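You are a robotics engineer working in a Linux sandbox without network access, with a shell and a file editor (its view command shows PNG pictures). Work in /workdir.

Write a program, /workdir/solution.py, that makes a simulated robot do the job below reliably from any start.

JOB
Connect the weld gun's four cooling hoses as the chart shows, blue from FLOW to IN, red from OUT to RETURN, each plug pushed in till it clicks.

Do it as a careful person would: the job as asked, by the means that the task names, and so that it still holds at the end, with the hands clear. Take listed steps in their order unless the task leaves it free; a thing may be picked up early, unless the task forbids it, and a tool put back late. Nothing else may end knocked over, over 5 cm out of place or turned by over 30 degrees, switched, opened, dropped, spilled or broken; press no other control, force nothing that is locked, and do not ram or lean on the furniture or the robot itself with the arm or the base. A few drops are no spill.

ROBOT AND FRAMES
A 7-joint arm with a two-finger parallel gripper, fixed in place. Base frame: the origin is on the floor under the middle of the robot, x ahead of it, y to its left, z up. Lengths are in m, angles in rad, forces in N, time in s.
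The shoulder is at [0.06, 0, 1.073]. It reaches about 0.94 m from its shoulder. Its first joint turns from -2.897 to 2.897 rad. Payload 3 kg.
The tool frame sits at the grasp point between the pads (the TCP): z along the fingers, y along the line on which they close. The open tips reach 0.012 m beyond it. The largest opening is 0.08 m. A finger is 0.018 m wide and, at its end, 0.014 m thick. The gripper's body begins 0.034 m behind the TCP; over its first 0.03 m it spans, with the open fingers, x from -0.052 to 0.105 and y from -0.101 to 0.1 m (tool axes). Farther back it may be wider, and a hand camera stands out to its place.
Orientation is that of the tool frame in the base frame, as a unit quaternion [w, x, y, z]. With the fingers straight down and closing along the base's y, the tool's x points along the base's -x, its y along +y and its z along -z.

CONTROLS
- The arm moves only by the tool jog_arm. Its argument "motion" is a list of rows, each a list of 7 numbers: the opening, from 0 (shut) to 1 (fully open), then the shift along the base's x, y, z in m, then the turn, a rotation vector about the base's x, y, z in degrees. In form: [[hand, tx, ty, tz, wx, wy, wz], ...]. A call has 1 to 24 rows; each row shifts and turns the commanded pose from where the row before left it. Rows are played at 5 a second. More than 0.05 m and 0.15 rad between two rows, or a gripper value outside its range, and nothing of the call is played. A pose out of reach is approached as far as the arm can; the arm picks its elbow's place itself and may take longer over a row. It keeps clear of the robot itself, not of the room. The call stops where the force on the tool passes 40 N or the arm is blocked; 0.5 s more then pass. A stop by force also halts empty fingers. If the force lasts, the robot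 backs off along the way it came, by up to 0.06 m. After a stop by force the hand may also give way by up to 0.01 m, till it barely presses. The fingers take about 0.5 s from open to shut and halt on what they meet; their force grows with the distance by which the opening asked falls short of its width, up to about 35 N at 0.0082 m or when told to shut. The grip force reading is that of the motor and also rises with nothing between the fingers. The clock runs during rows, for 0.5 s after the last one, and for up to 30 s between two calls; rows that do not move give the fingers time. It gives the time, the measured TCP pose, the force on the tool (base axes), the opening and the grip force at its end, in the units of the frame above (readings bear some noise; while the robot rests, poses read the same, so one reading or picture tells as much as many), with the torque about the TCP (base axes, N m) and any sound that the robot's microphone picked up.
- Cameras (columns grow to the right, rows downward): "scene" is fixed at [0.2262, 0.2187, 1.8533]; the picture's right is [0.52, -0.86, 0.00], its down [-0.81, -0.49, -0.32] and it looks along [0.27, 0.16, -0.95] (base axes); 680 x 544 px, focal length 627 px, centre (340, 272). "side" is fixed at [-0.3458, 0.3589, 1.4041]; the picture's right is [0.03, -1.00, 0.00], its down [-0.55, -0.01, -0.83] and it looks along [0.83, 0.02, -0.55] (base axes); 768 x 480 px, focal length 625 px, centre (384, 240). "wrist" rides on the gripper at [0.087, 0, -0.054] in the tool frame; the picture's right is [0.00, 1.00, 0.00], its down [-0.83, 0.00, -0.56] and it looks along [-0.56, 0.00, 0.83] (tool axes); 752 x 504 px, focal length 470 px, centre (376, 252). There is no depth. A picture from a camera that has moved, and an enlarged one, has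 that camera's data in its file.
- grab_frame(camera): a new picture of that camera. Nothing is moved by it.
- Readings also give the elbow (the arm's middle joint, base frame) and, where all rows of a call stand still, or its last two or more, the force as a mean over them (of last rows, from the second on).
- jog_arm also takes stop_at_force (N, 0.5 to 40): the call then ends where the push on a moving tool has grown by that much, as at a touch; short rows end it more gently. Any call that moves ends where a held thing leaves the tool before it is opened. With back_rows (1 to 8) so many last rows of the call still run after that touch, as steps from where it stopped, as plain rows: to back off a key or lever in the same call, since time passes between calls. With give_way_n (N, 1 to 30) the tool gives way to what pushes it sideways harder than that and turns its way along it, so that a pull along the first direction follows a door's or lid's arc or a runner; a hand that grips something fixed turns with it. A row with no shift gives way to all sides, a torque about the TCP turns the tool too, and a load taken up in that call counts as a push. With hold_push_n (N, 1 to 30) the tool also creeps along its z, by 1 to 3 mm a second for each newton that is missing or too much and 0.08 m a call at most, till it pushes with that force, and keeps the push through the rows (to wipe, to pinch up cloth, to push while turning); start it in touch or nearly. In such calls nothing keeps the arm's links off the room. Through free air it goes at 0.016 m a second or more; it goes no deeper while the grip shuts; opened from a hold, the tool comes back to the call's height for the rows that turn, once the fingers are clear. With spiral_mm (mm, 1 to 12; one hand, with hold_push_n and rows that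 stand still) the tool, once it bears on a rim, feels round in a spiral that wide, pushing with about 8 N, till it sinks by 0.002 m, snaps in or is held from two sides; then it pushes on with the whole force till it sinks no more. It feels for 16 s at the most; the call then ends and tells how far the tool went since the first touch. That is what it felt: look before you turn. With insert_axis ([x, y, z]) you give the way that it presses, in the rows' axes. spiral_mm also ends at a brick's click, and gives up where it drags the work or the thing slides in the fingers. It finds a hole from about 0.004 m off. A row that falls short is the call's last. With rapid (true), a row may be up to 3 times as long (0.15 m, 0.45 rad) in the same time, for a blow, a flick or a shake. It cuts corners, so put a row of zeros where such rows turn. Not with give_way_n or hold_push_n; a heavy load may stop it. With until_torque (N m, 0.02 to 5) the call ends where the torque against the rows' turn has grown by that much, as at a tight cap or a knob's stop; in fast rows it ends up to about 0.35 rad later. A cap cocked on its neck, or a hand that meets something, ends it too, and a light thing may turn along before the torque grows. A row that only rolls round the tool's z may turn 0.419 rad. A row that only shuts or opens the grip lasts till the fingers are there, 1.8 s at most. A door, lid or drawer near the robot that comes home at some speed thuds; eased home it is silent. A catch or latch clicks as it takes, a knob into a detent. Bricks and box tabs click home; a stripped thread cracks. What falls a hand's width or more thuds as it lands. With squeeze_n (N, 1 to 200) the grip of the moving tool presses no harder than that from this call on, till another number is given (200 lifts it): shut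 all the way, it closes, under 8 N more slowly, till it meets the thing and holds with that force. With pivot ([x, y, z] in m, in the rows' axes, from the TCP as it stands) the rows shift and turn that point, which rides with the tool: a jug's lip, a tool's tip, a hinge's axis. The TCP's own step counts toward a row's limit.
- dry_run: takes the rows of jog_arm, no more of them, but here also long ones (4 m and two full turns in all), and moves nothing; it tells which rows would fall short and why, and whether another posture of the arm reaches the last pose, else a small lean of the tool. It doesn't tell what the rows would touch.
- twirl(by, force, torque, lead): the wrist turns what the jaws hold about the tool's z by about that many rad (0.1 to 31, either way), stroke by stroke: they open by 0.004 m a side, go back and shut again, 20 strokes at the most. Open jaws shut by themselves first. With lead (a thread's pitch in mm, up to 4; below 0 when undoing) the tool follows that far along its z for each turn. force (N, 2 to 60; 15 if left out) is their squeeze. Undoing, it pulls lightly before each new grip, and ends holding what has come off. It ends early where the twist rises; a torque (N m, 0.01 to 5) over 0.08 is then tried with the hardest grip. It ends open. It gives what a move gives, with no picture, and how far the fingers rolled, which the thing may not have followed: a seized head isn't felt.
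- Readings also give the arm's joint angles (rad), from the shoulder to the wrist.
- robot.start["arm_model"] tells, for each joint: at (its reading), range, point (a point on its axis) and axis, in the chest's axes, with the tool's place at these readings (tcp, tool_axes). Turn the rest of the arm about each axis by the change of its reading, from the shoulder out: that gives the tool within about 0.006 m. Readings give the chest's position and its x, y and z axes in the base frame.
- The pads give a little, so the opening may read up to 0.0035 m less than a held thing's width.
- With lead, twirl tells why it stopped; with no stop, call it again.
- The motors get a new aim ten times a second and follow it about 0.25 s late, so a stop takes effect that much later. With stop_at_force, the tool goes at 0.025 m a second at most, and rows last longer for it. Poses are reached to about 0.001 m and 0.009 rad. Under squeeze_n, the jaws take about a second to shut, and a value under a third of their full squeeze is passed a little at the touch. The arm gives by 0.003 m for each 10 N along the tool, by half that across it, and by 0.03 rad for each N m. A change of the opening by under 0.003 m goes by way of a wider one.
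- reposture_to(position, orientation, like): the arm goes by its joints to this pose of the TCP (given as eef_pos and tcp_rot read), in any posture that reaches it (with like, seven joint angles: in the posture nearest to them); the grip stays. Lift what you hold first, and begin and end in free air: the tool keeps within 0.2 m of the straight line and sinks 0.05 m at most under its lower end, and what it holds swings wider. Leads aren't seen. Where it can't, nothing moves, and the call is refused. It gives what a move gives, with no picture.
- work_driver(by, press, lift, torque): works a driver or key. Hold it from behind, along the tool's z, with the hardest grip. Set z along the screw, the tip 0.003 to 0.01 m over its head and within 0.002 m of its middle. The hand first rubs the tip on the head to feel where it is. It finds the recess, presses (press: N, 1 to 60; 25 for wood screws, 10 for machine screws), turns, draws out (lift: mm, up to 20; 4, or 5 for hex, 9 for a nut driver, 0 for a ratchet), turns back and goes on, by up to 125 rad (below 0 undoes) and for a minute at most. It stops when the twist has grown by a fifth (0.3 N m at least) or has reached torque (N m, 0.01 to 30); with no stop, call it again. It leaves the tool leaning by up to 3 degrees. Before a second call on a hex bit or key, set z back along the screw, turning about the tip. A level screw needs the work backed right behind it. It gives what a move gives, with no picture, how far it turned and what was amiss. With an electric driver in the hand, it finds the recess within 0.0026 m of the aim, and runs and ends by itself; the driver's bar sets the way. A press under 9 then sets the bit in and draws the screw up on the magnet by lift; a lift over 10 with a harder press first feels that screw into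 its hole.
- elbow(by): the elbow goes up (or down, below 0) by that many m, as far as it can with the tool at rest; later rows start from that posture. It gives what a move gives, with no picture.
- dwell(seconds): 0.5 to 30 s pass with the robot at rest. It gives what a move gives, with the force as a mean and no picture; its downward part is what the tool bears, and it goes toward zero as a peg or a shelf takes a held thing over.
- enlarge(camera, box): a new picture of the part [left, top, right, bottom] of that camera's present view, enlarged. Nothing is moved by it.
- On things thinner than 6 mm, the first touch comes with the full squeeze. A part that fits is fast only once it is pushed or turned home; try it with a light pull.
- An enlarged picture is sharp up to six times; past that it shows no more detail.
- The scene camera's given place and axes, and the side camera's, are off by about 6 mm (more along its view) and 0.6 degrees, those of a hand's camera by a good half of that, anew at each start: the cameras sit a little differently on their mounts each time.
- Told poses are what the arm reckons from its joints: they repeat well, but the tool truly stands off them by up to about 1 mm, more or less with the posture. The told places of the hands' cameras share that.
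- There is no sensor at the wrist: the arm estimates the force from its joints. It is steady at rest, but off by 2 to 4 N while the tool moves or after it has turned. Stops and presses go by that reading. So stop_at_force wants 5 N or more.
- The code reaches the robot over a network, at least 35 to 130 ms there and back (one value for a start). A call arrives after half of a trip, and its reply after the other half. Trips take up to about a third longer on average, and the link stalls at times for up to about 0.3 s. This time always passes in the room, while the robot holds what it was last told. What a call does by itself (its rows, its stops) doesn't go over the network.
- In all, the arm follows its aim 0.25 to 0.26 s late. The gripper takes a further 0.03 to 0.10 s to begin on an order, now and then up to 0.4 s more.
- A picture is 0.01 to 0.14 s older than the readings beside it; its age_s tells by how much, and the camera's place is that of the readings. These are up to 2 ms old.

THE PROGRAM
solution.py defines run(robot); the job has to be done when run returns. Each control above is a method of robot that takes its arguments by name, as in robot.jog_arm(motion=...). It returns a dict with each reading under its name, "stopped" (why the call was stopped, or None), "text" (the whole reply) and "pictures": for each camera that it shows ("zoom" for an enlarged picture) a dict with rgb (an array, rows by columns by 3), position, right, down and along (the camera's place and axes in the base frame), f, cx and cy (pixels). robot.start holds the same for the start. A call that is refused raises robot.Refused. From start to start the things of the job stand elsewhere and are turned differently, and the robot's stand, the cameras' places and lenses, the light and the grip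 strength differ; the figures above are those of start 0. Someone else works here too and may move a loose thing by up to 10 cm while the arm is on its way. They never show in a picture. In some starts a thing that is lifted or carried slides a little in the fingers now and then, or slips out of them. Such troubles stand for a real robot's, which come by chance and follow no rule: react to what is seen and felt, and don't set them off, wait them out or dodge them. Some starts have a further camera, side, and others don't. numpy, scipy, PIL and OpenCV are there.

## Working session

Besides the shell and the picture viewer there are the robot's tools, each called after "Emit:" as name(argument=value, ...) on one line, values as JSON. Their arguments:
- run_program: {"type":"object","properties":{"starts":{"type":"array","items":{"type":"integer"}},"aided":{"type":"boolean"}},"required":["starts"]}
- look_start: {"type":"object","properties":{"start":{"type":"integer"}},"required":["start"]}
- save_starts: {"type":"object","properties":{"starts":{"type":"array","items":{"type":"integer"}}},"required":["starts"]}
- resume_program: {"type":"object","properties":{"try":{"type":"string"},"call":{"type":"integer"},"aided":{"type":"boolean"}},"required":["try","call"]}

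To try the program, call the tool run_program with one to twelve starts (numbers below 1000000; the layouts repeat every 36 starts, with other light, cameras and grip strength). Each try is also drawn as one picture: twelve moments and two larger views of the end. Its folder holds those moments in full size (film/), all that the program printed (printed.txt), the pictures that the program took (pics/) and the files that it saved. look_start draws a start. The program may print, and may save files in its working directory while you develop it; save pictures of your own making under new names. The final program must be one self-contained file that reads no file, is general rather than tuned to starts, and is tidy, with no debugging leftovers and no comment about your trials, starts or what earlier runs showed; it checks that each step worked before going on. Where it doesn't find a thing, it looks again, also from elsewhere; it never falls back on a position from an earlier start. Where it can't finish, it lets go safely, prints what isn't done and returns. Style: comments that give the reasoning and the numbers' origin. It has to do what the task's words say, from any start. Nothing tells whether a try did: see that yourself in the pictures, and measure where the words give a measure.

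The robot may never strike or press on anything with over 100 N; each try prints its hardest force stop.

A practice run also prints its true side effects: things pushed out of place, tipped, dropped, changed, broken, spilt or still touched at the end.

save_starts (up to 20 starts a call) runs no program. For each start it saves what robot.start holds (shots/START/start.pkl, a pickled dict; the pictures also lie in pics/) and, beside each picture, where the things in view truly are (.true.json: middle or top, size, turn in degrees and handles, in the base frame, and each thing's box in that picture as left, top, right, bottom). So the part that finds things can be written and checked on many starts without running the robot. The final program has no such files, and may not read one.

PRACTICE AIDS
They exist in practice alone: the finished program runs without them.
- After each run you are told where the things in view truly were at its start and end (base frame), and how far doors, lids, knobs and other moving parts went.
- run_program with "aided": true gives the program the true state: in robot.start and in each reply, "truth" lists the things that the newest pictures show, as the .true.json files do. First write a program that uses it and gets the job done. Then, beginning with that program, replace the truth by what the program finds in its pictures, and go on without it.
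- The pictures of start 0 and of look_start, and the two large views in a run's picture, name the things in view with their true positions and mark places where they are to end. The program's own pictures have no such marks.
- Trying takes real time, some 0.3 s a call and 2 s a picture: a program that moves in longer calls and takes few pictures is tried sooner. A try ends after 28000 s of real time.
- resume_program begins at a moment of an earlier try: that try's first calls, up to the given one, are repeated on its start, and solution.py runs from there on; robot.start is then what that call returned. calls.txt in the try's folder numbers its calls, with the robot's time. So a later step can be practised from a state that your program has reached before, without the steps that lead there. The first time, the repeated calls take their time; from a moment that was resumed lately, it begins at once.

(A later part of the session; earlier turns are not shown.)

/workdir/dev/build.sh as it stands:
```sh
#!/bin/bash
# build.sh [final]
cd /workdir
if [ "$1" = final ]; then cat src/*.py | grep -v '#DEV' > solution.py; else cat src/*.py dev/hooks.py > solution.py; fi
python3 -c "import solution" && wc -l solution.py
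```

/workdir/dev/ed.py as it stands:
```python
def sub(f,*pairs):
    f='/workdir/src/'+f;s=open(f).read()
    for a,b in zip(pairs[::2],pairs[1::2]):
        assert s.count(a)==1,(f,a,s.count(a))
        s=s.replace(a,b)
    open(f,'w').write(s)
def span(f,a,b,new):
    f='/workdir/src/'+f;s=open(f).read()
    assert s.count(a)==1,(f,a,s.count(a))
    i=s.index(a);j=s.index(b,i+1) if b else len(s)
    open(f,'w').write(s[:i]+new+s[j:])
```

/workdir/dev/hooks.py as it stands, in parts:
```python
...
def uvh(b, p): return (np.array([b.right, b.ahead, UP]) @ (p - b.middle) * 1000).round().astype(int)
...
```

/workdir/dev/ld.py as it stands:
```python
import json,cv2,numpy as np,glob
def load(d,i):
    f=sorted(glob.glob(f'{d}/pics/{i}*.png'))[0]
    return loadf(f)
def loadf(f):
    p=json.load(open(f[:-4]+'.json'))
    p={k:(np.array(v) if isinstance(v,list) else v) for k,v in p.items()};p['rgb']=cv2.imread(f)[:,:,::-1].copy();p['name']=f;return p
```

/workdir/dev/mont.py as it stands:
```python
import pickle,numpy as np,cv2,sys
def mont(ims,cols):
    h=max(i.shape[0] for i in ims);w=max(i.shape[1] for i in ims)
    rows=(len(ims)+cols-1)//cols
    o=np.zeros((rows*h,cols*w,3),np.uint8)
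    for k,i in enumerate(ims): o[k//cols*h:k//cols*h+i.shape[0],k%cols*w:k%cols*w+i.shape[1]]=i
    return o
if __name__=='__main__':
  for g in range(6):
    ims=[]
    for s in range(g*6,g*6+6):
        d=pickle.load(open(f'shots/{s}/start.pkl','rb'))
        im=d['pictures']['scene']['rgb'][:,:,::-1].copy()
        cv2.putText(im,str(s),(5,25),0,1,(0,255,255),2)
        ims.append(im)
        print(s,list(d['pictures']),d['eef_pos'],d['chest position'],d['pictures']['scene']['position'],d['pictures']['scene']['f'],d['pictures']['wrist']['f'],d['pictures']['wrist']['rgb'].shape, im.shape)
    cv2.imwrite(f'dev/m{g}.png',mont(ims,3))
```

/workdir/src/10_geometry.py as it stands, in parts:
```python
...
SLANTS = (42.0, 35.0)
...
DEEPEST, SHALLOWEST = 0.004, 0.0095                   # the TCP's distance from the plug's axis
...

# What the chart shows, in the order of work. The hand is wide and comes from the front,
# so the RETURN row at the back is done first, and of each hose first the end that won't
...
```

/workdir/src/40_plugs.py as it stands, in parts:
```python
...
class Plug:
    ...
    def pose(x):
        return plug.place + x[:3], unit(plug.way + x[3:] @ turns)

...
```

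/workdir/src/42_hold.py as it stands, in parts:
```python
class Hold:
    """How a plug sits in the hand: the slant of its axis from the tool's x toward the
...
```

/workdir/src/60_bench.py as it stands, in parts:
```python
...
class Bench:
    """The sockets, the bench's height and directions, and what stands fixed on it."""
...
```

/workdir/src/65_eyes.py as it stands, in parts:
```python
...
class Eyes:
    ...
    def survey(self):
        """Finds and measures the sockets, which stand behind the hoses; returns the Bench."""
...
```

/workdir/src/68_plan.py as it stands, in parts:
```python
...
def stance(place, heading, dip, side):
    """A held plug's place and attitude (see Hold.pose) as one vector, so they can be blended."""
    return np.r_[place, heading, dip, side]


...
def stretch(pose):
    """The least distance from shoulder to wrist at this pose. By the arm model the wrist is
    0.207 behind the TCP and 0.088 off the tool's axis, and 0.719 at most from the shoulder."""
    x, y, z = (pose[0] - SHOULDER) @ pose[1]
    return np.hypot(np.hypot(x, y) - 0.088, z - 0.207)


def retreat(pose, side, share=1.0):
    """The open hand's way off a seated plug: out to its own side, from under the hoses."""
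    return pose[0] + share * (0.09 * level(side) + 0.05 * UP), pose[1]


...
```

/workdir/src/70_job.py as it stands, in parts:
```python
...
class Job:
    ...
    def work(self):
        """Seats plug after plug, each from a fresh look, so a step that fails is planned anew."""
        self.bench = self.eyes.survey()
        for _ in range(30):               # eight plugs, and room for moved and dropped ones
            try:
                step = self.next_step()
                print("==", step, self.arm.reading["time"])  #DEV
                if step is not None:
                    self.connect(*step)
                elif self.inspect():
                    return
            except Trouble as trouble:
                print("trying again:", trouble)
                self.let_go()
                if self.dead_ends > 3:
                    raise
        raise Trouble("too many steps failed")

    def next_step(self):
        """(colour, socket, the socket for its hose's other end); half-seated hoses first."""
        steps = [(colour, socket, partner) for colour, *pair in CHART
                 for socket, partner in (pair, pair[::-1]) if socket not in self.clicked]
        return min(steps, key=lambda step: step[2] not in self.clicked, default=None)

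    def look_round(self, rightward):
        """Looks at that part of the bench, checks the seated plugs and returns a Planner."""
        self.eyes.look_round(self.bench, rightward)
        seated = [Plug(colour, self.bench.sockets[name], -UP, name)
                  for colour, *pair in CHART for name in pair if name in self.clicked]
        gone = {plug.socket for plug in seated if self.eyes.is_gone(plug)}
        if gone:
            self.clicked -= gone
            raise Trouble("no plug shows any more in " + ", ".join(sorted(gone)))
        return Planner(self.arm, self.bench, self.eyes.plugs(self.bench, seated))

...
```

```bash
cd /workdir && cat dev/seg.py; ls runs/034_start32 | head -50; python3 dev/seg.py runs/034_start32 | cut -c1-170 | head -150
```

```text
# seg.py rundir [regex] : prints the steps that hold the regex
import sys,re
t=open(sys.argv[1]+'/log.txt').read().split('\n== ')
pat=sys.argv[2] if len(sys.argv)>2 else 'trying|draw |pop|thud|giving'
for s in t:
    if re.search(pat,s):
        L=[l for l in s.split('\n') if not re.search(r'(OUT|IN|[12]) end \[',l)];o=[];n=0
        for l in L:
            if re.match(r' +(dry|route)',l):
                n+=1
                if n>4: continue
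                l=re.sub(r'would fall short: row [\d, ]+','',l)[:85]
            else:
                if n>4: o.append('   ... %d'%n)
                n=0
            o.append(l.replace("out of reach, approached as far as the arm can","OOR")[:170])
        print('== '+'\n'.join(o))
calls.txt
film
film.png
log.txt
look01.pkl
look02.pkl
look03.pkl
look04.pkl
look05.pkl
look06.pkl
look07.pkl
look08.pkl
look09.pkl
look10.pkl
look11.pkl
look12.pkl
look13.pkl
look14.pkl
look15.pkl
look16.pkl
look17.pkl
look18.pkl
look19.pkl
look20.pkl
look21.pkl
look22.pkl
look23.pkl
look24.pkl
look25.pkl
look26.pkl
look27.pkl
look28.pkl
look29.pkl
look30.pkl
look31.pkl
look32.pkl
look33.pkl
look34.pkl
look35.pkl
look36.pkl
look37.pkl
pics
printed.txt
solution.py
survey.pkl
== ('red', 'RETURN 1', 'transformer OUT') 102.2
  look 2 call 68
     0 red transformer OUT mate 1
     1 red [ -36 -173   13] head -83 dip 56 sc 0.91 mate 0
     3 blue [ -77 -231    9] head -6 dip -1 sc 0.92 mate 5
     5 blue [-456 -205    7] head 174 dip 5 sc 0.85 mate 3
   picks [(1, 42.0, 0, 0.0), (1, 42.0, 15, 0.03), (1, 42.0, -15, 0.05), (1, 42.0, 30, 0.11)]
   route side -65 heading 22 dip 55 cost 1.11 stretch 0.609 of 22
   refit [-0.7  0.2  0.5] 0.7 1.0
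   hold 77 slant 40.3 back 22.3 shallow 6.1 y 0.0 res 0.34 0.0152 [ 0.9  0.5 -0.   2.2  0.   0.2  0. ]
   route side -65 heading 22 dip 55 cost 1.01 stretch 0.606 of 24
free wrist [0.803, 1.131, -0.22, 1.045, -1.751, -0.529, 1.585]
      call 80 134.1 jog_arm  {'OOR': 'row 2 (row 2: joint 6, 7 at its end (1 is at the shoulder); short by 0.009 m and 0.087 rad)'} [1.0, 0.0, -1.1] [0.5586, 0.6043, 0.86
      call 81 134.9 jog_arm  {'OOR': 'row 1 (row 1: joint 6, 7 at its end (1 is at the shoulder); short by 0.008 m and 0.07 rad)'} [1.6, -0.2, -1.4] [0.5583, 0.6032, 0.86
      call 82 135.7 jog_arm  {'OOR': 'row 1 (row 1: joint 6, 7 at its end (1 is at the shoulder); short by 0.007 m and 0.07 rad)'} [1.6, 0.0, -0.8] [0.557, 0.6024, 0.8651
      call 83 136.6 jog_arm  {'OOR': 'row 1 (row 1: joint 6, 7 at its end (1 is at the shoulder); short by 0.007 m and 0.07 rad)'} [1.2, 0.0, -1.0] [0.5564, 0.6009, 0.865
      call 84 137.3 jog_arm  {'OOR': 'row 1 (row 1: joint 6, 7 at its end (1 is at the shoulder); short by 0.007 m and 0.07 rad)'} [0.7, -0.6, -1.5] [0.5553, 0.5994, 0.86
trying again: the arm couldn't follow its way
== ('blue', 'transformer IN', 'FLOW 1') 363.7
  look 7 call 207
     4 blue FLOW 1 mate 5
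     5 blue [-240 -154   12] head -107 dip 39 sc 0.92 mate 4
     6 blue [  67 -130   10] head -175 dip -3 sc 0.90 end [410 -89   1]
   picks [(5, 42.0, 15, 0.03), (5, 42.0, 30, 0.11), (5, 42.0, 0, 0.16), (5, 42.0, -15, 0.32)]
   route side -95 heading 159 dip 55 cost 7.09 stretch 0.630 of 14
   refit [-0.2  0.5 -0.2] 0.6 1.0
   hold 216 slant 37.6 back 21.4 shallow 4.5 y 0.5 res 0.22 0.0154 [1.1 0.7 0.1 1.7 0.2 0.6 0.3]
trying again: the plug sits in the hand so that it can't be seated
== ('blue', 'transformer IN', 'FLOW 1') 414.0
  look 8 call 229
     4 blue FLOW 1 mate 5
     5 blue [-242 -154   12] head -110 dip 40 sc 0.92 mate 4
     6 blue [  67 -130   10] head -175 dip -3 sc 0.90 end [410 -89   1]
   picks [(5, 42.0, 15, 1.53), (5, 42.0, 30, 1.61), (5, 42.0, 0, 1.67), (5, 42.0, -15, 1.93)]
   route side -95 heading 159 dip 55 cost 7.10 stretch 0.630 of 14
   refit [ 0.1  0.6 -0.5] 1.4 1.0
   hold 238 slant 41.0 back 21.7 shallow 4.4 y 0.5 res 0.06 0.015 [1.1 0.7 0.1 1.8 0.2 0.6 0.4]
   route side -95 heading 159 dip 55 cost 7.10 stretch 0.629 of 14
   hold 243 None 0.015 [ 1.6  1.1 -0.7  1.5  0.5 -0.   0.3]
   hold 245 slant 46.7 back 20.0 shallow 28.9 y 2.3 res 0.79 0.015 [ 1.6  1.  -0.6  1.5  0.5 -0.   0.2]
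   hold 247 slant 41.9 back 20.9 shallow 10.1 y 0.6 res 0.26 0.015 [ 1.7  1.  -0.7  1.6  0.5  0.1  0.3]
   hold 249 None 0.015 [ 1.5  1.  -0.4  1.6  0.5 -0.1  0. ]
trying again: no plug shows squarely between the pads
== ('blue', 'transformer IN', 'FLOW 1') 485.6
  look 9 call 262
     4 blue FLOW 1 mate 5
     5 blue [-245 -153   12] head -111 dip 40 sc 0.92 mate 4
     6 blue [  67 -130   10] head -175 dip -3 sc 0.88 end [409 -90   0]
   picks [(5, 42.0, 0, 3.0), (5, 42.0, 15, 3.03), (5, 42.0, 30, 3.11), (5, 42.0, -15, 3.17)]
   route side -95 heading 159 dip 55 cost 6.53 stretch 0.630 of 14
   refit [ 0.4  0.4 -0.7] 1.8 1.0
   hold 271 slant 40.3 back 21.5 shallow 4.1 y 0.4 res 0.16 0.0154 [ 1.1  0.7  0.1  1.7 -0.1  0.8  0.8]
   route side -95 heading 159 dip 55 cost 6.65 stretch 0.629 of 14
   hold 275 slant 49.1 back 20.6 shallow 37.7 y 2.6 res 0.90 0.0154 [ 1.6  1.1 -0.6  1.5  0.2 -0.   0.5]
   hold 277 None 0.0154 [ 1.5  0.9 -0.5  1.7  0.2  0.   0.4]
   hold 279 slant 43.4 back 19.9 shallow 13.8 y 1.0 res 0.31 0.0152 [ 1.7  0.9 -0.6  1.6  0.2  0.1  0.5]
   hold 281 None 0.0152 [ 1.4  0.9 -0.4  1.6  0.1 -0.1  0.3]
trying again: no plug shows squarely between the pads
== ('blue', 'transformer IN', 'FLOW 1') 555.7
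  look 10 call 294
     4 blue FLOW 1 mate 5
     5 blue [-252 -151   11] head -115 dip 40 sc 0.92 mate 4
     6 blue [  67 -130   10] head -176 dip -2 sc 0.90 end [410 -90   3]
   picks [(5, 42.0, 15, 4.53), (5, 42.0, 0, 4.53), (5, 42.0, 30, 4.61), (5, 42.0, -15, 4.74)]
  look 11 call 302
     4 blue FLOW 1 mate 5
     5 blue [-252 -151   11] head -115 dip 39 sc 0.95 mate 4
     6 blue [  67 -130    9] head -176 dip -1 sc 0.94 mate 7
     7 blue [446 -90   8] head 6 dip 2 sc 0.74 mate 6
   picks [(5, 42.0, 15, 4.53), (5, 42.0, 0, 4.55), (5, 42.0, 30, 4.61), (5, 42.0, -15, 4.75)]
   route side -95 heading 159 dip 55 cost 6.52 stretch 0.630 of 14
   refit [ 0.2  0.4 -0.1] 0.5 1.0
   hold 311 slant 41.1 back 20.1 shallow 4.4 y 0.1 res 0.23 0.0154 [1.  0.7 0.2 1.7 0.  0.6 0.6]
   route side -95 heading 159 dip 55 cost 6.67 stretch 0.629 of 10
   hold 315 None 0.0154 [ 1.6  1.1 -0.7  1.5  0.5  0.   0.3]
   hold 317 None 0.0154 [ 1.6  1.  -0.5  1.5  0.5 -0.1  0.2]
   hold 319 slant 48.2 back 18.5 shallow 27.3 y 1.1 res 0.65 0.0154 [ 1.7  1.1 -0.8  1.5  0.6  0.1  0.4]
   hold 321 None 0.0154 [ 1.5  0.9 -0.4  1.6  0.5  0.   0. ]
trying again: no plug shows squarely between the pads
== ('blue', 'transformer IN', 'FLOW 1') 640.1
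  look 12 call 334
     4 blue FLOW 1 mate 5
     5 blue [-260 -149   12] head -120 dip 40 sc 0.92 mate 4
   picks [(5, 42.0, 0, 4.5), (5, 42.0, 15, 4.53), (5, 42.0, 30, 4.61), (5, 42.0, -15, 4.69)]
  look 13 call 342
     4 blue FLOW 1 mate 6
     5 blue [  67 -130    9] head -176 dip -2 sc 0.95 mate 7
     6 blue [-260 -149   11] head -120 dip 39 sc 0.95 mate 4
     7 blue [446 -90   9] head 5 dip 0 sc 0.72 mate 5
   picks [(6, 42.0, 15, 4.53), (6, 42.0, 30, 4.61), (6, 42.0, 0, 4.64), (6, 42.0, -15, 4.91)]
   route side -95 heading 159 dip 55 cost 6.67 stretch 0.630 of 14
   refit [ 0.2  0.7 -0.4] 0.6 1.0
   hold 351 slant 41.9 back 20.2 shallow 4.4 y 0.4 res 0.05 0.0152 [1.  0.7 0.2 1.7 0.  0.6 0.7]
   route side -95 heading 159 dip 55 cost 6.74 stretch 0.630 of 14
   hold 354 slant 51.3 back 20.5 shallow 48.2 y 3.5 res 1.09 0.0152 [ 1.6  1.1 -0.6  1.5  0.4 -0.   0.4]
   hold 356 None 0.0152 [ 1.6  0.8 -0.5  1.7  0.3  0.1  0.3]
   hold 358 slant 47.0 back 19.1 shallow 18.2 y 1.2 res 0.47 0.0152 [ 1.7  0.9 -0.7  1.7  0.3  0.2  0.4]
   hold 360 None 0.0152 [ 1.4  0.9 -0.4  1.6  0.3  0.   0.2]
trying again: no plug shows squarely between the pads
== ('blue', 'transformer IN', 'FLOW 1') 724.1
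  look 14 call 373
     4 blue FLOW 1 mate 5
     5 blue [-260 -146   12] head -120 dip 39 sc 0.92 mate 4
     6 blue [  67 -130   10] head -175 dip -3 sc 0.90 end [410 -89   0]
   picks []
  look 15 call 381
     4 blue FLOW 1 mate 5
     5 blue [-260 -146   12] head -120 dip 39 sc 0.95 mate 4
     6 blue [  67 -130   10] head -175 dip -3 sc 0.95 mate 7
     7 blue [446 -90   9] head 5 dip -1 sc 0.70 mate 6
   picks []
draw [-245 -124   34] [-154.   39. -154.] [-192 -218   50] [-175.   39. -175.] 38.96919490034496 1.1473652970987893
== ('blue', 'transformer IN', 'FLOW 1') 796.7
  look 16 call 401
     4 blue FLOW 1 mate 5
     5 blue [-260 -220   10] head -131 dip 28 sc 0.92 mate 4
     6 blue [  67 -130   10] head -175 dip -3 sc 0.90 end [409 -90   2]
   picks [(5, 42.0, 15, 0.68), (5, 35.0, 15, 0.73), (5, 35.0, 0, 0.75), (5, 42.0, 30, 0.77)]
   route side -95 heading 159 dip 55 cost 6.85 stretch 0.630 of 14
   refit [-0.2  0.3  0.1] 0.5 1.0
   hold 410 slant 35.6 back 20.1 shallow 9.0 y 0.1 res 0.35 0.0152 [1.1 0.6 0.2 2.  0.4 0.6 0.6]
trying again: the plug sits in the hand so that it can't be seated
== ('blue', 'transformer IN', 'FLOW 1') 845.0
  look 17 call 423
     4 blue FLOW 1 mate 5
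     5 blue [-258 -219   10] head -130 dip 28 sc 0.92 mate 4
   picks [(5, 42.0, 15, 2.1), (5, 35.0, 15, 2.23), (5, 42.0, 0, 2.25), (5, 35.0, 0, 2.27)]
   route side -95 heading 159 dip 55 cost 6.85 stretch 0.630 of 14
   refit [ 0.4  0.7 -0.9] 3.1 1.0
   hold 432 slant 37.8 back 22.0 shallow 5.6 y 0.3 res 0.07 0.0152 [1.1 0.6 0.1 2.  0.4 0.5 0.6]
trying again: the plug sits in the hand so that it can't be seated
== ('blue', 'transformer IN', 'FLOW 1') 892.1
  look 18 call 445
     4 blue FLOW 1 mate 5
     5 blue [-258 -218   10] head -130 dip 29 sc 0.92 mate 4
     6 blue [  67 -130   10] head -175 dip -3 sc 0.90 end [409 -90   0]
   picks [(5, 35.0, 15, 3.73), (5, 42.0, 15, 3.76), (5, 35.0, 0, 3.89), (5, 42.0, 0, 3.91)]
   route side -95 heading 159 dip 55 cost 6.78 stretch 0.630 of 14
   refit [ 0.4  0.6 -0.7] 2.7 1.0
   hold 455 slant 38.1 back 20.5 shallow 5.9 y 0.4 res 0.22 0.0152 [1.1 0.6 0.1 2.  0.4 0.5 0.6]
trying again: the plug sits in the hand so that it can't be seated
== ('blue', 'transformer IN', 'FLOW 1') 939.8
  look 19 call 468
     4 blue FLOW 1 mate 5
     5 blue [-257 -215   10] head -129 dip 31 sc 0.92 mate 4
   picks []
  look 20 call 476
     4 blue FLOW 1 mate 5
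     5 blue [-257 -215   10] head -129 dip 31 sc 0.95 mate 4
     6 blue [  67 -130    9] head -175 dip -3 sc 0.95 mate 7
```

```bash
cd /workdir && python3 dev/seg.py runs/034_start32 | cut -c1-170 | sed -n '150,400p' | grep -v '^     [0-9] blue'| head -150
```

```text
   picks []
draw [-236 -191   26] [-160.   35. -160.] [-193 -219   51] [-175.   35. -175.] 34.54750341046361 1.1473652970987893
== ('blue', 'transformer IN', 'FLOW 1') 1009.2
  look 21 call 496
   picks [(5, 42.0, 30, 0.34), (5, 42.0, 15, 0.49), (5, 42.0, 0, 0.6), (5, 35.0, 0, 0.7)]
   route side -95 heading 159 dip 55 cost 6.78 stretch 0.630 of 14
   refit [-0.3  0.1  0.7] 0.6 1.0
   hold 505 slant 39.7 back 21.8 shallow 5.8 y 0.4 res 0.17 0.0152 [ 1.1  0.6  0.1  2.   0.6  0.7 -0.4]
   route side -95 heading 159 dip 55 cost 6.77 stretch 0.627 of 6
   hold 509 None 0.0152 [ 1.8  1.3 -0.9  1.4  1.3  0.2 -0.2]
   hold 511 None 0.0152 [ 1.8  1.2 -0.8  1.4  1.4  0.1 -0.4]
   hold 513 slant 46.6 back 19.8 shallow 29.2 y 1.3 res 0.66 0.0152 [ 1.9  1.3 -1.   1.4  1.2  0.2 -0. ]
   hold 515 None 0.0152 [ 1.8  1.1 -0.8  1.5  1.4  0.2 -0.5]
trying again: no plug shows squarely between the pads
== ('blue', 'transformer IN', 'FLOW 1') 1081.8
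  look 22 call 528
   picks [(5, 42.0, 30, 1.61), (5, 42.0, 15, 1.68), (5, 42.0, 0, 1.82), (5, 42.0, -15, 1.99)]
   route side -95 heading 159 dip 55 cost 6.72 stretch 0.630 of 14
   refit [-0.3  0.2  0.8] 0.9 1.0
   hold 537 slant 41.7 back 20.7 shallow 5.2 y 0.3 res 0.12 0.0152 [ 1.1  0.6  0.1  2.   0.7  0.6 -0.4]
   route side -95 heading 159 dip 55 cost 6.78 stretch 0.629 of 10
   hold 540 slant 52.0 back 21.2 shallow 48.9 y 3.8 res 1.06 0.0152 [ 1.8  1.3 -0.9  1.4  1.3  0.2 -0.2]
   hold 542 None 0.0152 [ 1.9  1.1 -0.9  1.6  1.2  0.4 -0.3]
   hold 544 slant 47.1 back 19.2 shallow 22.8 y 1.6 res 0.43 0.0152 [ 2.   1.2 -1.   1.6  1.1  0.4 -0. ]
   hold 546 None 0.0152 [ 1.8  1.1 -0.8  1.5  1.3  0.2 -0.5]
trying again: no plug shows squarely between the pads
== ('blue', 'transformer IN', 'FLOW 1') 1154.7
  look 23 call 559
   picks [(5, 42.0, 30, 3.11), (5, 42.0, 15, 3.15), (5, 42.0, 0, 3.31), (5, 42.0, -15, 3.49)]
   route side -90 heading 159 dip 55 cost 7.04 stretch 0.628 of 14
   refit [-0.5  0.3  0.1] 1.1 1.0
   hold 568 slant 41.1 back 21.4 shallow 4.6 y 0.4 res 0.29 0.0154 [ 1.1  0.6  0.1  2.   0.7  0.5 -0.3]
   route side -90 heading 159 dip 55 cost 7.07 stretch 0.627 of 14
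   hold 572 None 0.0154 [ 1.8  1.3 -0.9  1.4  1.5  0.2 -0.5]
   hold 574 None 0.0154 [ 1.8  1.2 -0.9  1.4  1.5  0.2 -0.7]
   hold 576 slant 34.7 back 17.8 shallow 19.3 y 1.9 res 0.73 0.0154 [ 1.8  1.3 -1.   1.4  1.4  0.2 -0.3]
   hold 578 None 0.0154 [ 1.8  1.2 -0.9  1.4  2.1  0.2 -1.2]
trying again: no plug shows squarely between the pads
== ('blue', 'transformer IN', 'FLOW 1') 1228.5
  look 24 call 591
   picks [(5, 42.0, 30, 4.61), (5, 42.0, 15, 4.79)]
  look 25 call 599
   picks [(5, 42.0, 30, 4.63), (5, 42.0, 15, 4.83)]
   route side -105 heading 159 dip 55 cost 10.00 stretch 0.636 of 14
   refit [-0.   0.2  0.4] 0.6 1.0
   hold 608 slant 42.0 back 21.3 shallow 4.7 y 0.4 res 0.18 0.0152 [ 1.   0.6  0.2  2.   0.6  0.5 -0.2]
   route side -105 heading 159 dip 55 cost 9.79 stretch 0.636 of 14
   hold 611 slant 42.3 back 21.2 shallow 5.6 y 0.3 res 0.12 0.0152 [ 1.8  1.3 -1.   1.4  0.9  0.2  0.4]
   SEAT transformer IN [ 0.   3.7 15.2] [-0.0001, 0.0041, -0.0038] [4.8, -0.1, 4.7]
   hold 617 slant 41.8 back 20.7 shallow 7.6 y 0.6 res 0.11 0.0152 [ 1.8  1.3 -1.   1.4  0.8  0.2  0.4]
   SEAT transformer IN [ 6.2 -1.5 14.9] [0.0062, -0.0011, -0.0045] [4.8, 0.0, 3.3]
   hold 624 slant 41.7 back 20.9 shallow 6.2 y 0.7 res 0.06 0.0152 [ 1.8  1.3 -1.   1.4  0.8  0.2  0.4]
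   SEAT transformer IN [ 5.4 -1.3 15.3] [0.0057, -0.0007, -0.0041] [3.2, -0.7, 3.6]
trying again: the plug didn't click into transformer IN
== ('blue', 'transformer IN', 'FLOW 1') 1347.4
  look 26 call 641
   picks []
  look 27 call 649
   picks []
draw [-210 -182   33] [-135.   40. -135.] [-222 -188   49] [-185.   40. -185.] 40.0 1.1540684743097835
== ('blue', 'transformer IN', 'FLOW 1') 1413.2
  look 28 call 669
   picks [(5, 42.0, 30, 1.61), (5, 42.0, 15, 1.71), (5, 42.0, 0, 1.82), (5, 42.0, -15, 1.96)]
   route side -95 heading 159 dip 55 cost 8.59 stretch 0.630 of 14
   refit [-0.6 -0.2  1.1] 0.9 1.0
   hold 678 slant 40.7 back 22.4 shallow 6.1 y 0.1 res 0.31 0.0152 [ 1.1  0.6  0.1  1.9  0.6  0.6 -0.2]
   route side -95 heading 159 dip 55 cost 8.19 stretch 0.627 of 14
   hold 682 slant 52.4 back 24.2 shallow 46.7 y 2.7 res 1.30 0.0152 [ 1.8  1.3 -1.   1.4  1.3  0.2 -0.2]
   hold 684 slant 45.9 back 21.2 shallow 18.0 y 0.9 res 0.55 0.0152 [ 1.9  1.1 -1.   1.6  1.2  0.4 -0.3]
   hold 686 slant 41.0 back 22.1 shallow 6.6 y 0.3 res 0.21 0.0152 [ 1.9  1.3 -1.   1.5  1.2  0.3 -0. ]
   SEAT transformer IN [ 3.2 -2.3 14.5] [0.0031, -0.0011, -0.0043] [1.7, 0.4, 2.3]
   hold 692 slant 55.3 back 26.3 shallow 47.7 y 3.2 res 1.48 0.0152 [ 1.8  1.3 -0.9  1.4  1.3  0.2 -0.2]
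   hold 694 slant 44.4 back 21.3 shallow 14.6 y 1.2 res 0.34 0.0152 [ 1.9  1.1 -1.   1.6  1.2  0.4 -0.2]
   hold 696 slant 41.4 back 21.8 shallow 6.8 y 0.4 res 0.04 0.0152 [ 1.9  1.3 -1.   1.4  1.2  0.3  0. ]
   SEAT transformer IN [ 5.6 -1.5 14.4] [0.0058, -0.0011, -0.0049] [2.1, -0.1, 3.0]
   hold 702 None 0.0152 [ 1.8  1.2 -0.9  1.4  1.2  0.2 -0.2]
   hold 704 slant 48.5 back 21.5 shallow 43.2 y 3.0 res 0.90 0.0152 [ 1.8  1.2 -0.8  1.4  1.2  0.1 -0.3]
   hold 706 slant 42.2 back 22.1 shallow 6.9 y 0.5 res 0.07 0.0152 [ 1.9  1.2 -1.   1.6  1.1  0.3  0. ]
   SEAT transformer IN [1.1 0.3 5.5] [0.0029, 0.0015, -0.0128] [2.2, -2.1, 1.4]
trying again: the plug didn't click into transformer IN
== ('blue', 'transformer IN', 'FLOW 1') 1532.1
  look 29 call 723
   picks [(5, 42.0, 15, 3.03), (5, 42.0, 30, 3.11), (5, 42.0, 0, 3.19), (5, 42.0, -15, 3.36)]
   route side -95 heading 159 dip 55 cost 8.27 stretch 0.630 of 14
   refit [ 0.1  0.6 -0.4] 1.7 1.0
   hold 732 slant 40.9 back 20.0 shallow 4.3 y 0.4 res 0.15 0.0154 [1.1 0.6 0.1 1.9 0.2 0.6 0.3]
   route side -95 heading 159 dip 55 cost 8.41 stretch 0.629 of 10
   hold 736 None 0.0152 [ 1.6  1.1 -0.6  1.5  0.5 -0.   0.3]
   hold 738 None 0.0152 [ 1.6  1.  -0.6  1.5  0.4 -0.1  0.2]
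   hold 740 slant 41.1 back 19.7 shallow 5.8 y 0.1 res 0.06 0.0152 [ 1.7  1.1 -0.7  1.5  0.5  0.   0.4]
   SEAT transformer IN [2.1 1.7 5.3] [0.0033, 0.0028, -0.0121] [1.1, 0.5, 1.7]
   hold 746 None 0.0154 [ 1.6  1.1 -0.6  1.5  0.4 -0.   0.4]
   hold 748 None 0.0154 [ 1.6  1.  -0.5  1.5  0.4 -0.1  0.3]
   hold 750 slant 41.8 back 20.0 shallow 5.5 y 0.1 res 0.09 0.0154 [ 1.7  1.1 -0.7  1.5  0.5  0.1  0.4]
   SEAT transformer IN [1.8 1.2 4.8] [0.0035, 0.002, -0.011] [2.4, 0.6, 1.8]
   hold 756 None 0.0154 [ 1.6  1.1 -0.6  1.5  0.4 -0.   0.4]
   hold 758 None 0.0154 [ 1.5  1.  -0.5  1.5  0.4 -0.   0.3]
   hold 760 slant 42.5 back 20.1 shallow 5.5 y 0.0 res 0.06 0.0154 [ 1.7  1.1 -0.7  1.5  0.4  0.1  0.4]
   SEAT transformer IN [1.6 1.  4.3] [0.0025, 0.0028, -0.0102] [1.5, -0.6, 1.8]
trying again: the plug didn't click into transformer IN
== ('blue', 'transformer IN', 'FLOW 1') 1638.3
  look 30 call 777
   picks [(5, 42.0, 15, 4.53), (5, 42.0, 30, 4.61), (5, 42.0, 0, 4.68), (5, 42.0, -15, 4.94)]
  look 31 call 785
   picks [(5, 42.0, 15, 4.53), (5, 42.0, 30, 4.61), (5, 42.0, 0, 4.72), (5, 42.0, -15, 4.99)]
   route side -85 heading 159 dip 55 cost 7.66 stretch 0.627 of 14
   refit [ 0.   0.5 -0. ] 0.3 1.0
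   hold 794 slant 41.1 back 21.2 shallow 4.3 y 0.0 res 0.29 0.0154 [1.  0.7 0.2 1.8 0.1 0.6 0.5]
   route side -85 heading 159 dip 55 cost 7.73 stretch 0.626 of 14
   hold 797 None 0.0154 [ 1.7  1.2 -0.7  1.4  1.5  0.1 -0.7]
   hold 799 None 0.0154 [ 1.7  1.1 -0.6  1.4  1.5  0.1 -0.9]
   hold 801 None 0.0154 [ 1.7  1.2 -0.8  1.4  1.3  0.1 -0.5]
   hold 803 slant 35.6 back 20.8 shallow 9.7 y -1.0 res 0.48 0.0154 [ 1.6  1.  -0.6  1.4  1.6  0.1 -1. ]
trying again: no plug shows squarely between the pads
```

View /workdir/runs/034_start32/film.png

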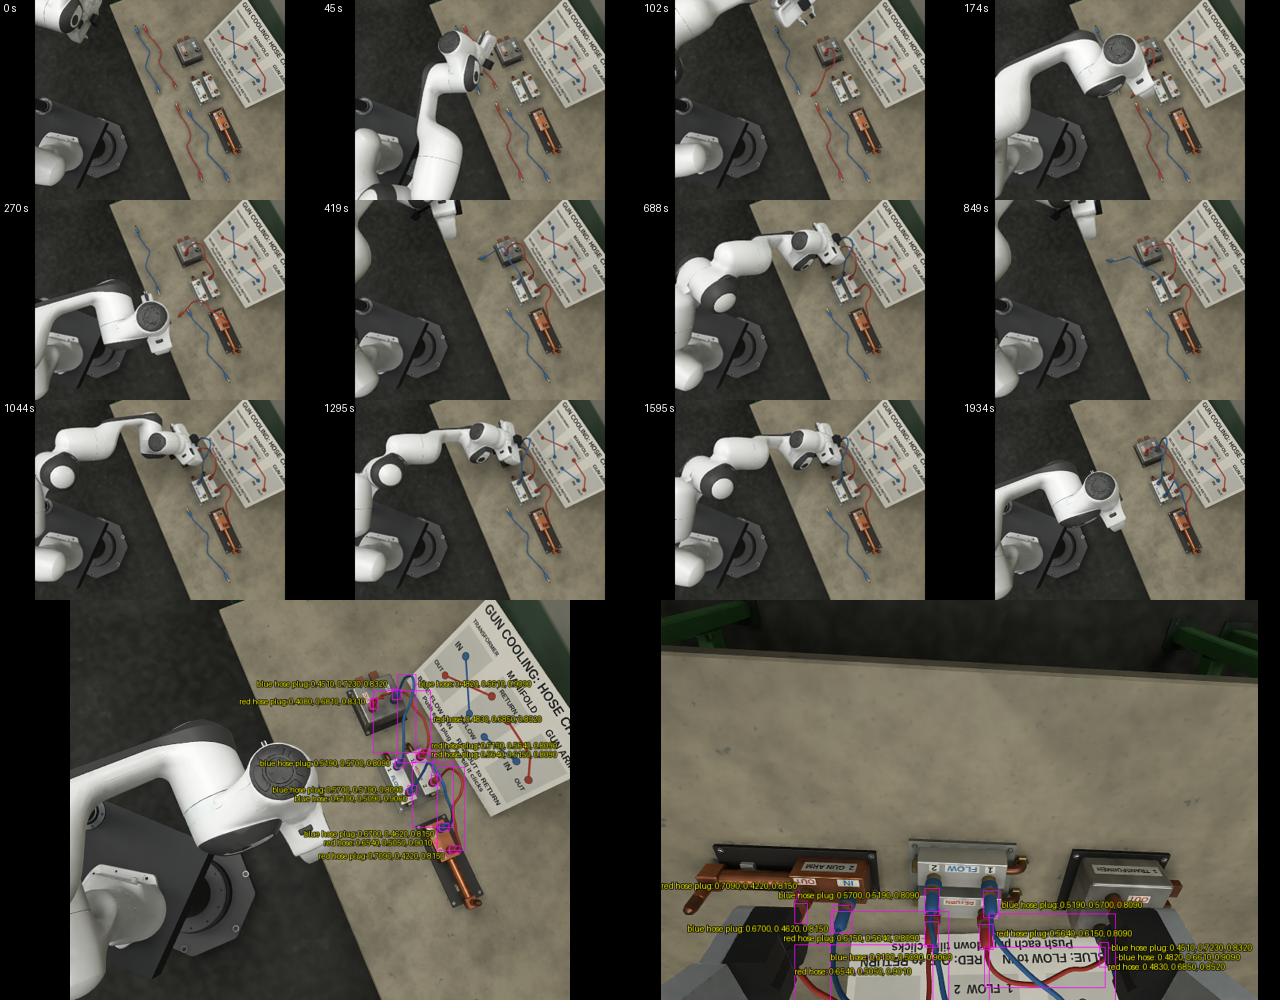

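```bash
cd /workdir && cat > dev/t30.py <<'E'
import sys,re,glob,pickle,numpy as np
sock=sys.argv[1]
for d in sorted(sum([glob.glob('runs/%s_start*'%r) for r in sys.argv[2:]],[])):
    t=open(d+'/log.txt').read()
    m=re.search(r'survey \[([^\]]*)\]',t); p=np.array(m[1].split(),float)
    u,v=(p[0]-p[1])/2**.5,(p[0]+p[1])/2**.5
    out=[]
    for s in t.split('\n== ')[1:]:
        if re.match(r"\('\w+', '%s'"%sock,s):
            r=re.findall(r'route side (\S+) heading \S+ dip \S+ cost (\S+) stretch (\S+)',s)
            out.append((r[-1] if r else None, len(re.findall('SEAT',s))))
    print(d[5:], 'u %.2f v %.2f'%(u,v), out[:3], len(out))
E
python3 dev/t30.py 'transformer IN' 024 030 034; cat dev/t25.py; cat dev/lib.py
```

```text
024_start12 u 0.15 v 0.65 [(('-175', '1.29', '0.591'), 1)] 1
024_start13 u 0.05 v 0.70 [(('-175', '1.36', '0.680'), 1)] 1
024_start15 u 0.05 v 0.70 [(('-175', '1.48', '0.679'), 1)] 1
024_start17 u 0.10 v 0.75 [(('-170', '1.70', '0.689'), 1)] 1
024_start18 u 0.15 v 0.80 [(('-160', '1.53', '0.688'), 1)] 1
024_start19 u -0.00 v 0.75 [(('-155', '2.47', '0.690'), 1)] 1
024_start20 u 0.05 v 0.70 [(('-175', '1.41', '0.676'), 1)] 1
024_start9 u 0.00 v 0.75 [(('-155', '2.36', '0.692'), 1)] 1
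030_start17 u 0.10 v 0.75 [(('-165', '1.18', '0.674'), 1)] 1
030_start21 u 0.15 v 0.70 [(('-175', '1.12', '0.635'), 1)] 1
030_start22 u 0.05 v 0.75 [(('-165', '1.55', '0.692'), 1)] 1
030_start23 u 0.15 v 0.75 [(('-175', '1.44', '0.685'), 1)] 1
030_start24 u 0.10 v 0.75 [(('-165', '1.29', '0.676'), 1)] 1
030_start26 u 0.10 v 0.75 [(('-170', '1.84', '0.690'), 1)] 1
030_start27 u 0.10 v 0.75 [(('-170', '1.50', '0.687'), 1)] 1
030_start30 u 0.05 v 0.75 [(('-160', '1.91', '0.679'), 1)] 1
034_start21 u 0.15 v 0.70 [(('-175', '1.16', '0.635'), 1)] 1
034_start22 u 0.05 v 0.75 [(('-160', '1.69', '0.684'), 1)] 1
034_start31 u 0.00 v 0.65 [(('-175', '1.30', '0.661'), 1)] 1
034_start32 u -0.00 v 0.80 [(('-95', '7.09', '0.630'), 0), (('-95', '7.10', '0.629'), 0), (('-95', '6.65', '0.629'), 0)] 19
034_start33 u 0.10 v 0.75 [(('-170', '1.30', '0.688'), 1)] 1
034_start34 u 0.10 v 0.75 [(('-170', '1.27', '0.688'), 1)] 1
034_start35 u 0.10 v 0.80 [(('-160', '4.17', '0.706'), 1)] 1
034_start36 u 0.10 v 0.80 [(('-160', '4.60', '0.706'), 1)] 1
exec(open('dev/lib.py').read())
d='runs/030_start26';s,mt,cast=pickle.load(open(d+'/survey.pkl','rb'));b=Bench(s)
order=[n for c,*p in CHART for n in p]
for k,so in enumerate(order):
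    if k<2: continue
    cl,_,pl=pickle.load(open(d+'/look%02d.pkl'%(k+1),'rb'));P=[]
    for c,p,w,sk,h in pl:
        if sk:
            q=Plug(c,p,w,sk);P.append(q)
            if not(k%2 and sk==order[k-1]): q.hose=h
    print(so)
    for H in (Hold(40,.008),Hold(40,.005)):
      o=[]
      for side in range(-190,11,10):
        pose=H.pose(stance(s[so],0,90,b.front+90+side));B=hand_boxes(OPEN)
        if b.crowding([pose],P)==np.inf: continue
        root=gap(pose,B,as_balls([p.along(np.linspace(-.034,-.056,5)) for p in P],.003));hose=min(gap(pose,B,as_balls(p.hose,.003)) for p in P)
        o.append('%d:%.0f/%.0f'%(side,root*1e3,hose*1e3))
      print('   ',*o)
import glob,sys,pickle,json,re,os
sys.path.insert(0,'dev')
for _f in sorted(glob.glob('src/[0-8]*.py')): exec(compile(open(_f).read(),_f,'exec'))
from ld import load,loadf
from mont import mont
np.set_printoptions(suppress=True,linewidth=200)
exec(open('dev/hooks.py').read())
```

```bash
cd /workdir && ls shots/32 shots/32/pics; python3 - <<'E'
import json,glob,numpy as np
for s in range(38):
    seen={}
    for f in glob.glob('shots/%d/**/*.true.json'%s,recursive=True):
        d=json.load(open(f))
        for t in (d if isinstance(d,list) else d.get('things',d)):
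            if s==32: print(str(t)[:200])
        break
E
ls runs | sed 's/_start/ /' | awk '{a[$2]=a[$2]" "$1} END{for(k in a) print k":"a[k]}' | sort -n
```

```text
shots/32:
pics
start.pkl

shots/32/pics:
000_scene.json
000_scene.png
000_scene.true.json
000_side.json
000_side.png
000_side.true.json
000_wrist.json
000_wrist.png
000_wrist.true.json
{'name': 'blue hose', 'centre': [0.225, 0.602, 0.744], 'corners': [[0.33, 0.481, 0.748], [0.33, 0.481, 0.748], [0.119, 0.722, 0.748], [0.119, 0.722, 0.748]], 'top_z': 0.748, 'box': [309, 205, 585, 383
{'name': 'blue hose plug', 'centre': [0.105, 0.738, 0.748], 'size': [0.016, 0.016, 0.046], 'yaw': -138.0, 'tilt': 90, 'foot_top_z': [0.74, 0.756], 'box': [580, 171, 640, 214]}
{'name': 'blue hose plug', 'centre': [0.344, 0.466, 0.748], 'size': [0.016, 0.016, 0.046], 'yaw': -138.0, 'tilt': 90, 'foot_top_z': [0.74, 0.756], 'box': [280, 375, 314, 402]}
{'name': 'red hose', 'centre': [0.281, 0.642, 0.744], 'corners': [[0.16, 0.747, 0.748], [0.401, 0.536, 0.748], [0.401, 0.536, 0.748], [0.16, 0.747, 0.748]], 'top_z': 0.748, 'box': [361, 248, 602, 424]
{'name': 'red hose plug', 'centre': [0.144, 0.761, 0.748], 'size': [0.016, 0.016, 0.046], 'yaw': -130.0, 'tilt': 90, 'foot_top_z': [0.74, 0.756], 'box': [597, 213, 652, 255]}
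{'name': 'red hose plug', 'centre': [0.416, 0.522, 0.748], 'size': [0.016, 0.016, 0.046], 'yaw': -130.0, 'tilt': 90, 'foot_top_z': [0.74, 0.756], 'box': [336, 417, 366, 443]}
{'name': 'blue hose', 'centre': [0.671, 0.309, 0.744], 'corners': [[0.546, 0.409, 0.748], [0.795, 0.208, 0.748], [0.795, 0.208, 0.748], [0.546, 0.409, 0.748]], 'top_z': 0.748, 'box': [251, 491, 265, 5
{'name': 'blue hose plug', 'centre': [0.529, 0.422, 0.748], 'size': [0.016, 0.016, 0.046], 'yaw': -128.0, 'tilt': 90, 'foot_top_z': [0.74, 0.756], 'box': [263, 474, 288, 497]}
{'name': 'blue hose plug', 'centre': [0.811, 0.194, 0.748], 'size': [0.016, 0.016, 0.046], 'yaw': -128.0, 'tilt': 90, 'foot_top_z': [0.74, 0.756]}
{'name': 'red hose', 'centre': [0.579, 0.29, 0.744], 'corners': [[0.681, 0.166, 0.748], [0.681, 0.166, 0.748], [0.476, 0.412, 0.748], [0.476, 0.412, 0.748]], 'top_z': 0.748, 'box': [162, 459, 260, 504
{'name': 'red hose plug', 'centre': [0.463, 0.428, 0.748], 'size': [0.016, 0.016, 0.046], 'yaw': -139.0, 'tilt': 90, 'foot_top_z': [0.74, 0.756], 'box': [259, 444, 290, 467]}
{'name': 'red hose plug', 'centre': [0.695, 0.15, 0.748], 'size': [0.016, 0.016, 0.046], 'yaw': -139.0, 'tilt': 90, 'foot_top_z': [0.74, 0.756]}
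0: 003 004 005 006 008
1: 009 011
2: 007 009 011
3: 007 009 010
4: 009 011 016 017 018 019 020 021 022
5: 007 016
6: 007 016
7: 016
8: 007
9: 024
10: 007 009 011
11: 007
12: 024
13: 024
14: 007 009 011 016
15: 024
16: 007 011 012 013 014 015 016 023
17: 024 025 026 027 028 029 030
18: 024
19: 024
20: 024
21: 030 031 034
22: 030 032 033 034
23: 030
24: 030
25: 007
26: 030
27: 030
28: 007
29: 007
30: 030
31: 034
32: 034
33: 034
34: 034
35: 034
36: 034
```

```bash
cd /workdir && python3 - <<'E'
import json,glob,numpy as np
o=[]
for s in range(38):
    names={}
    for f in glob.glob('shots/%d/**/*.true.json'%s,recursive=True):
        d=json.load(open(f))
        for t in (d if isinstance(d,list) else d.get('things',d)):
            names[t['name']]=t
    m=[t for n,t in names.items() if 'manifold' in n]
    if m:
        p=m[0].get('centre') or m[0].get('top'); o.append('%d:(%.2f %.2f)'%(s,(p[0]-p[1])/2**.5,(p[0]+p[1])/2**.5))
    else: o.append('%d:?%s'%(s,list(names)))
print(*o)
E
for d in runs/0*_start*; do [ -f $d/log.txt ] && echo $d $(grep -m1 survey $d/log.txt | cut -c1-40); done | python3 -c "
import sys,re
D={}
for l in sys.stdin:
    m=re.search(r'start(\d+) survey \[([^\]]*)',l)
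    if m:
        p=list(map(float,m[2].split()));D[int(m[1])]='(%.2f %.2f)'%((p[0]-p[1])/2**.5,(p[0]+p[1])/2**.5)
print(*['%d:%s'%k for k in sorted(D.items())])"
```

```text
0:?['blue hose', 'blue hose plug', 'red hose', 'red hose plug'] 1:?['blue hose', 'blue hose plug', 'red hose', 'red hose plug'] 2:?['blue hose', 'blue hose plug', 'red hose', 'red hose plug'] 3:?['blue hose', 'blue hose plug', 'red hose', 'red hose plug'] 4:?['blue hose', 'blue hose plug', 'red hose', 'red hose plug'] 5:?['blue hose', 'blue hose plug', 'red hose', 'red hose plug'] 6:?['blue hose', 'blue hose plug', 'red hose', 'red hose plug'] 7:?['blue hose', 'blue hose plug', 'red hose', 'red hose plug'] 8:?['blue hose', 'blue hose plug', 'red hose', 'red hose plug'] 9:?['blue hose', 'blue hose plug', 'red hose', 'red hose plug'] 10:?['blue hose', 'blue hose plug', 'red hose', 'red hose plug'] 11:?['blue hose', 'blue hose plug', 'red hose', 'red hose plug'] 12:?['blue hose', 'blue hose plug', 'red hose', 'red hose plug'] 13:?['blue hose', 'blue hose plug', 'red hose', 'red hose plug'] 14:?['blue hose', 'blue hose plug', 'red hose', 'red hose plug'] 15:?['blue hose', 'blue hose plug', 'red hose', 'red hose plug'] 16:?['blue hose', 'blue hose plug', 'red hose', 'red hose plug'] 17:?['blue hose', 'blue hose plug', 'red hose', 'red hose plug'] 18:?['blue hose', 'blue hose plug', 'red hose', 'red hose plug'] 19:?['blue hose', 'blue hose plug', 'red hose', 'red hose plug'] 20:?['blue hose', 'blue hose plug', 'red hose', 'red hose plug'] 21:?['blue hose', 'blue hose plug', 'red hose', 'red hose plug'] 22:?['blue hose', 'blue hose plug', 'red hose', 'red hose plug'] 23:?['blue hose', 'blue hose plug', 'red hose', 'red hose plug'] 24:?['blue hose', 'blue hose plug', 'red hose', 'red hose plug'] 25:?['blue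 hose', 'blue hose plug', 'red hose', 'red hose plug'] 26:?['blue hose', 'blue hose plug', 'red hose', 'red hose plug'] 27:?['blue hose', 'blue hose plug', 'red hose', 'red hose plug'] 28:?['blue hose', 'blue hose plug', 'red hose', 'red hose plug'] 29:?['blue hose', 'blue hose plug', 'red hose', 'red hose plug'] 30:?['blue hose', 'blue hose plug', 'red hose', 'red hose plug'] 31:?['blue hose', 'blue hose plug', 'red hose', 'red hose plug'] 32:?['blue hose', 'blue hose plug', 'red hose', 'red hose plug'] 33:?['blue hose', 'blue hose plug', 'red hose', 'red hose plug'] 34:?['blue hose', 'blue hose plug', 'red hose', 'red hose plug'] 35:?['blue hose', 'blue hose plug', 'red hose', 'red hose plug'] 36:?['blue hose', 'blue hose plug', 'red hose', 'red hose plug'] 37:?['blue hose', 'blue hose plug', 'red hose', 'red hose plug']
1:(0.05 0.75) 2:(0.05 0.75) 3:(0.15 0.70) 4:(0.05 0.80) 5:(0.05 0.65) 6:(-0.00 0.70) 7:(0.05 0.75) 9:(0.00 0.75) 10:(0.15 0.75) 12:(0.15 0.65) 13:(0.05 0.70) 14:(0.20 0.75) 15:(0.05 0.70) 16:(0.05 0.65) 17:(0.10 0.75) 18:(0.15 0.80) 19:(-0.00 0.75) 20:(0.05 0.70) 21:(0.15 0.70) 22:(0.05 0.75) 23:(0.15 0.75) 24:(0.10 0.75) 26:(0.10 0.75) 27:(0.10 0.75) 30:(0.05 0.75) 31:(0.00 0.65) 32:(-0.00 0.80) 33:(0.10 0.75) 34:(0.10 0.75) 35:(0.10 0.80) 36:(0.10 0.80)
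```

```bash
cd /workdir && mkdir -p dev/bak/c5 && cp src/*.py dev/bak/c5/ && cat dev/ed.py && cat > dev/t31.py <<'E'
exec(open('dev/lib.py').read())
d='runs/034_start32';s0,mt,cast=pickle.load(open(d+'/survey.pkl','rb'));b0=Bench(s0)
for n,p in s0.items(): print(n,uvh(b0,p))
for u,v in itertools.product((0,.05,.1,.15),(.7,.75,.8)):
    s={n:p+u*b0.right+(v-.8)*b0.ahead for n,p in s0.items()};b=Bench(s)
    print(u,v,*['%d:%.3f'%(side,stretch(Hold(42,.005).pose(stance(s['transformer IN'],0,90,b.front+90+side)))) for side in (-175,-165,-160,-155,-150,-145)])
E
python3 dev/t31.py; grep -h survey runs/008_start0/printed.txt runs/006_start0/printed.txt| head -2
```

```text
def sub(f,*pairs):
    f='/workdir/src/'+f;s=open(f).read()
    for a,b in zip(pairs[::2],pairs[1::2]):
        assert s.count(a)==1,(f,a,s.count(a))
        s=s.replace(a,b)
    open(f,'w').write(s)
def span(f,a,b,new):
    f='/workdir/src/'+f;s=open(f).read()
    assert s.count(a)==1,(f,a,s.count(a))
    i=s.index(a);j=s.index(b,i+1) if b else len(s)
    open(f,'w').write(s[:i]+new+s[j:])
FLOW 1 [-36 -32  61]
FLOW 2 [ 36 -32  61]
RETURN 1 [-36  32  61]
RETURN 2 [36 32 61]
transformer IN [-193   28   83]
transformer OUT [-193  -32   83]
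gun IN [147  -2  67]
gun OUT [203  -2  67]
0 0.7 -175:0.701 -165:0.673 -160:0.659 -155:0.645 -150:0.632 -145:0.619
0 0.75 -175:0.744 -165:0.716 -160:0.702 -155:0.688 -150:0.675 -145:0.662
0 0.8 -175:0.787 -165:0.759 -160:0.745 -155:0.732 -150:0.719 -145:0.706
0.05 0.7 -175:0.676 -165:0.648 -160:0.634 -155:0.621 -150:0.608 -145:0.595
0.05 0.75 -175:0.720 -165:0.692 -160:0.679 -155:0.665 -150:0.652 -145:0.640
0.05 0.8 -175:0.765 -165:0.737 -160:0.724 -155:0.710 -150:0.697 -145:0.685
0.1 0.7 -175:0.654 -165:0.626 -160:0.613 -155:0.599 -150:0.587 -145:0.574
0.1 0.75 -175:0.700 -165:0.672 -160:0.658 -155:0.645 -150:0.632 -145:0.620
0.1 0.8 -175:0.746 -165:0.718 -160:0.704 -155:0.691 -150:0.679 -145:0.667
0.15 0.7 -175:0.635 -165:0.608 -160:0.594 -155:0.581 -150:0.569 -145:0.557
0.15 0.75 -175:0.682 -165:0.654 -160:0.641 -155:0.628 -150:0.616 -145:0.604
0.15 0.8 -175:0.729 -165:0.702 -160:0.688 -155:0.675 -150:0.663 -145:0.652
survey [0.638  0.4967 0.7407] -135.0 [-1.4  1.9  1.4  4.4  0.6  0.6] 5 [0.06 0.04]
```

```bash
cd /workdir && python3 - <<'E'
exec(open('/workdir/dev/ed.py').read())
span('10_geometry.py','# What the chart shows, in the order','UP = np','''# What the chart shows.
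CHART = (("blue", "FLOW 1", "transformer IN"), ("red", "transformer OUT", "RETURN 1"),
         ("blue", "FLOW 2", "gun IN"), ("red", "gun OUT", "RETURN 2"))

''')
sub('68_plan.py','''def retreat(pose''','''def order_of_work(bench):
    """The steps, as (colour, socket, the socket for its hose's other end).

    The hand is wide and comes from the front, so the RETURN row at the back is done first,
    and of each hose first the end that won't be in the way of the other. The transformer's
    IN stands right behind its OUT. With OUT seated, the hand has room at IN only 70 degrees
    or more off the front; where the arm doesn't reach so far round, OUT waits till IN is done.
    """
    from_side = Hold(SLANTS[0], DEEPEST).pose(stance(bench.sockets["transformer IN"], 0, 90, bench.front - 70))
    if stretch(from_side) < 0.695:
        order = ["transformer OUT", "RETURN 1", "gun OUT", "RETURN 2", "FLOW 1", "transformer IN"]
    else:
        order = ["gun OUT", "RETURN 2", "RETURN 1", "FLOW 1", "transformer IN", "transformer OUT"]
    steps = {socket: (colour, socket, partner) for colour, *pair in CHART for socket, partner in (pair, pair[::-1])}
    return [steps[socket] for socket in order + ["FLOW 2", "gun IN"]]


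def retreat(pose''')
span('70_job.py','    def next_step(self):','    def look_round','')
sub('70_job.py','''        self.bench = self.eyes.survey()
''','''        self.bench = self.eyes.survey()
        steps = order_of_work(self.bench)
''','step = self.next_step()','step = next((step for step in steps if step[1] not in self.clicked), None)')
E
dev/build.sh; cat dev/sum.sh
```

```text
1501 solution.py
#!/bin/bash
cd /workdir
for d in runs/$1_*; do echo -n "${d#runs/} y:"; grep -o ' y [-0-9.]*' $d/log.txt | awk '{s+=$2;n++} END{printf "%.2f ", s/n}'; grep SEAT $d/log.txt | sed 's/.*\] \[\([-0-9.]*\), \([-0-9.]*\), \([-0-9.]*\)\] \[.*/\1 \2 \3/' | awk '{printf "%.1f/%.0f ", sqrt($1*$1+$2*$2)*1000,-$3*1000}'; echo " oor $(grep -c 'out of reach' $d/log.txt) dry $(grep -c ' dry ' $d/log.txt) looks $(grep -c '  look' $d/log.txt)"; done
```

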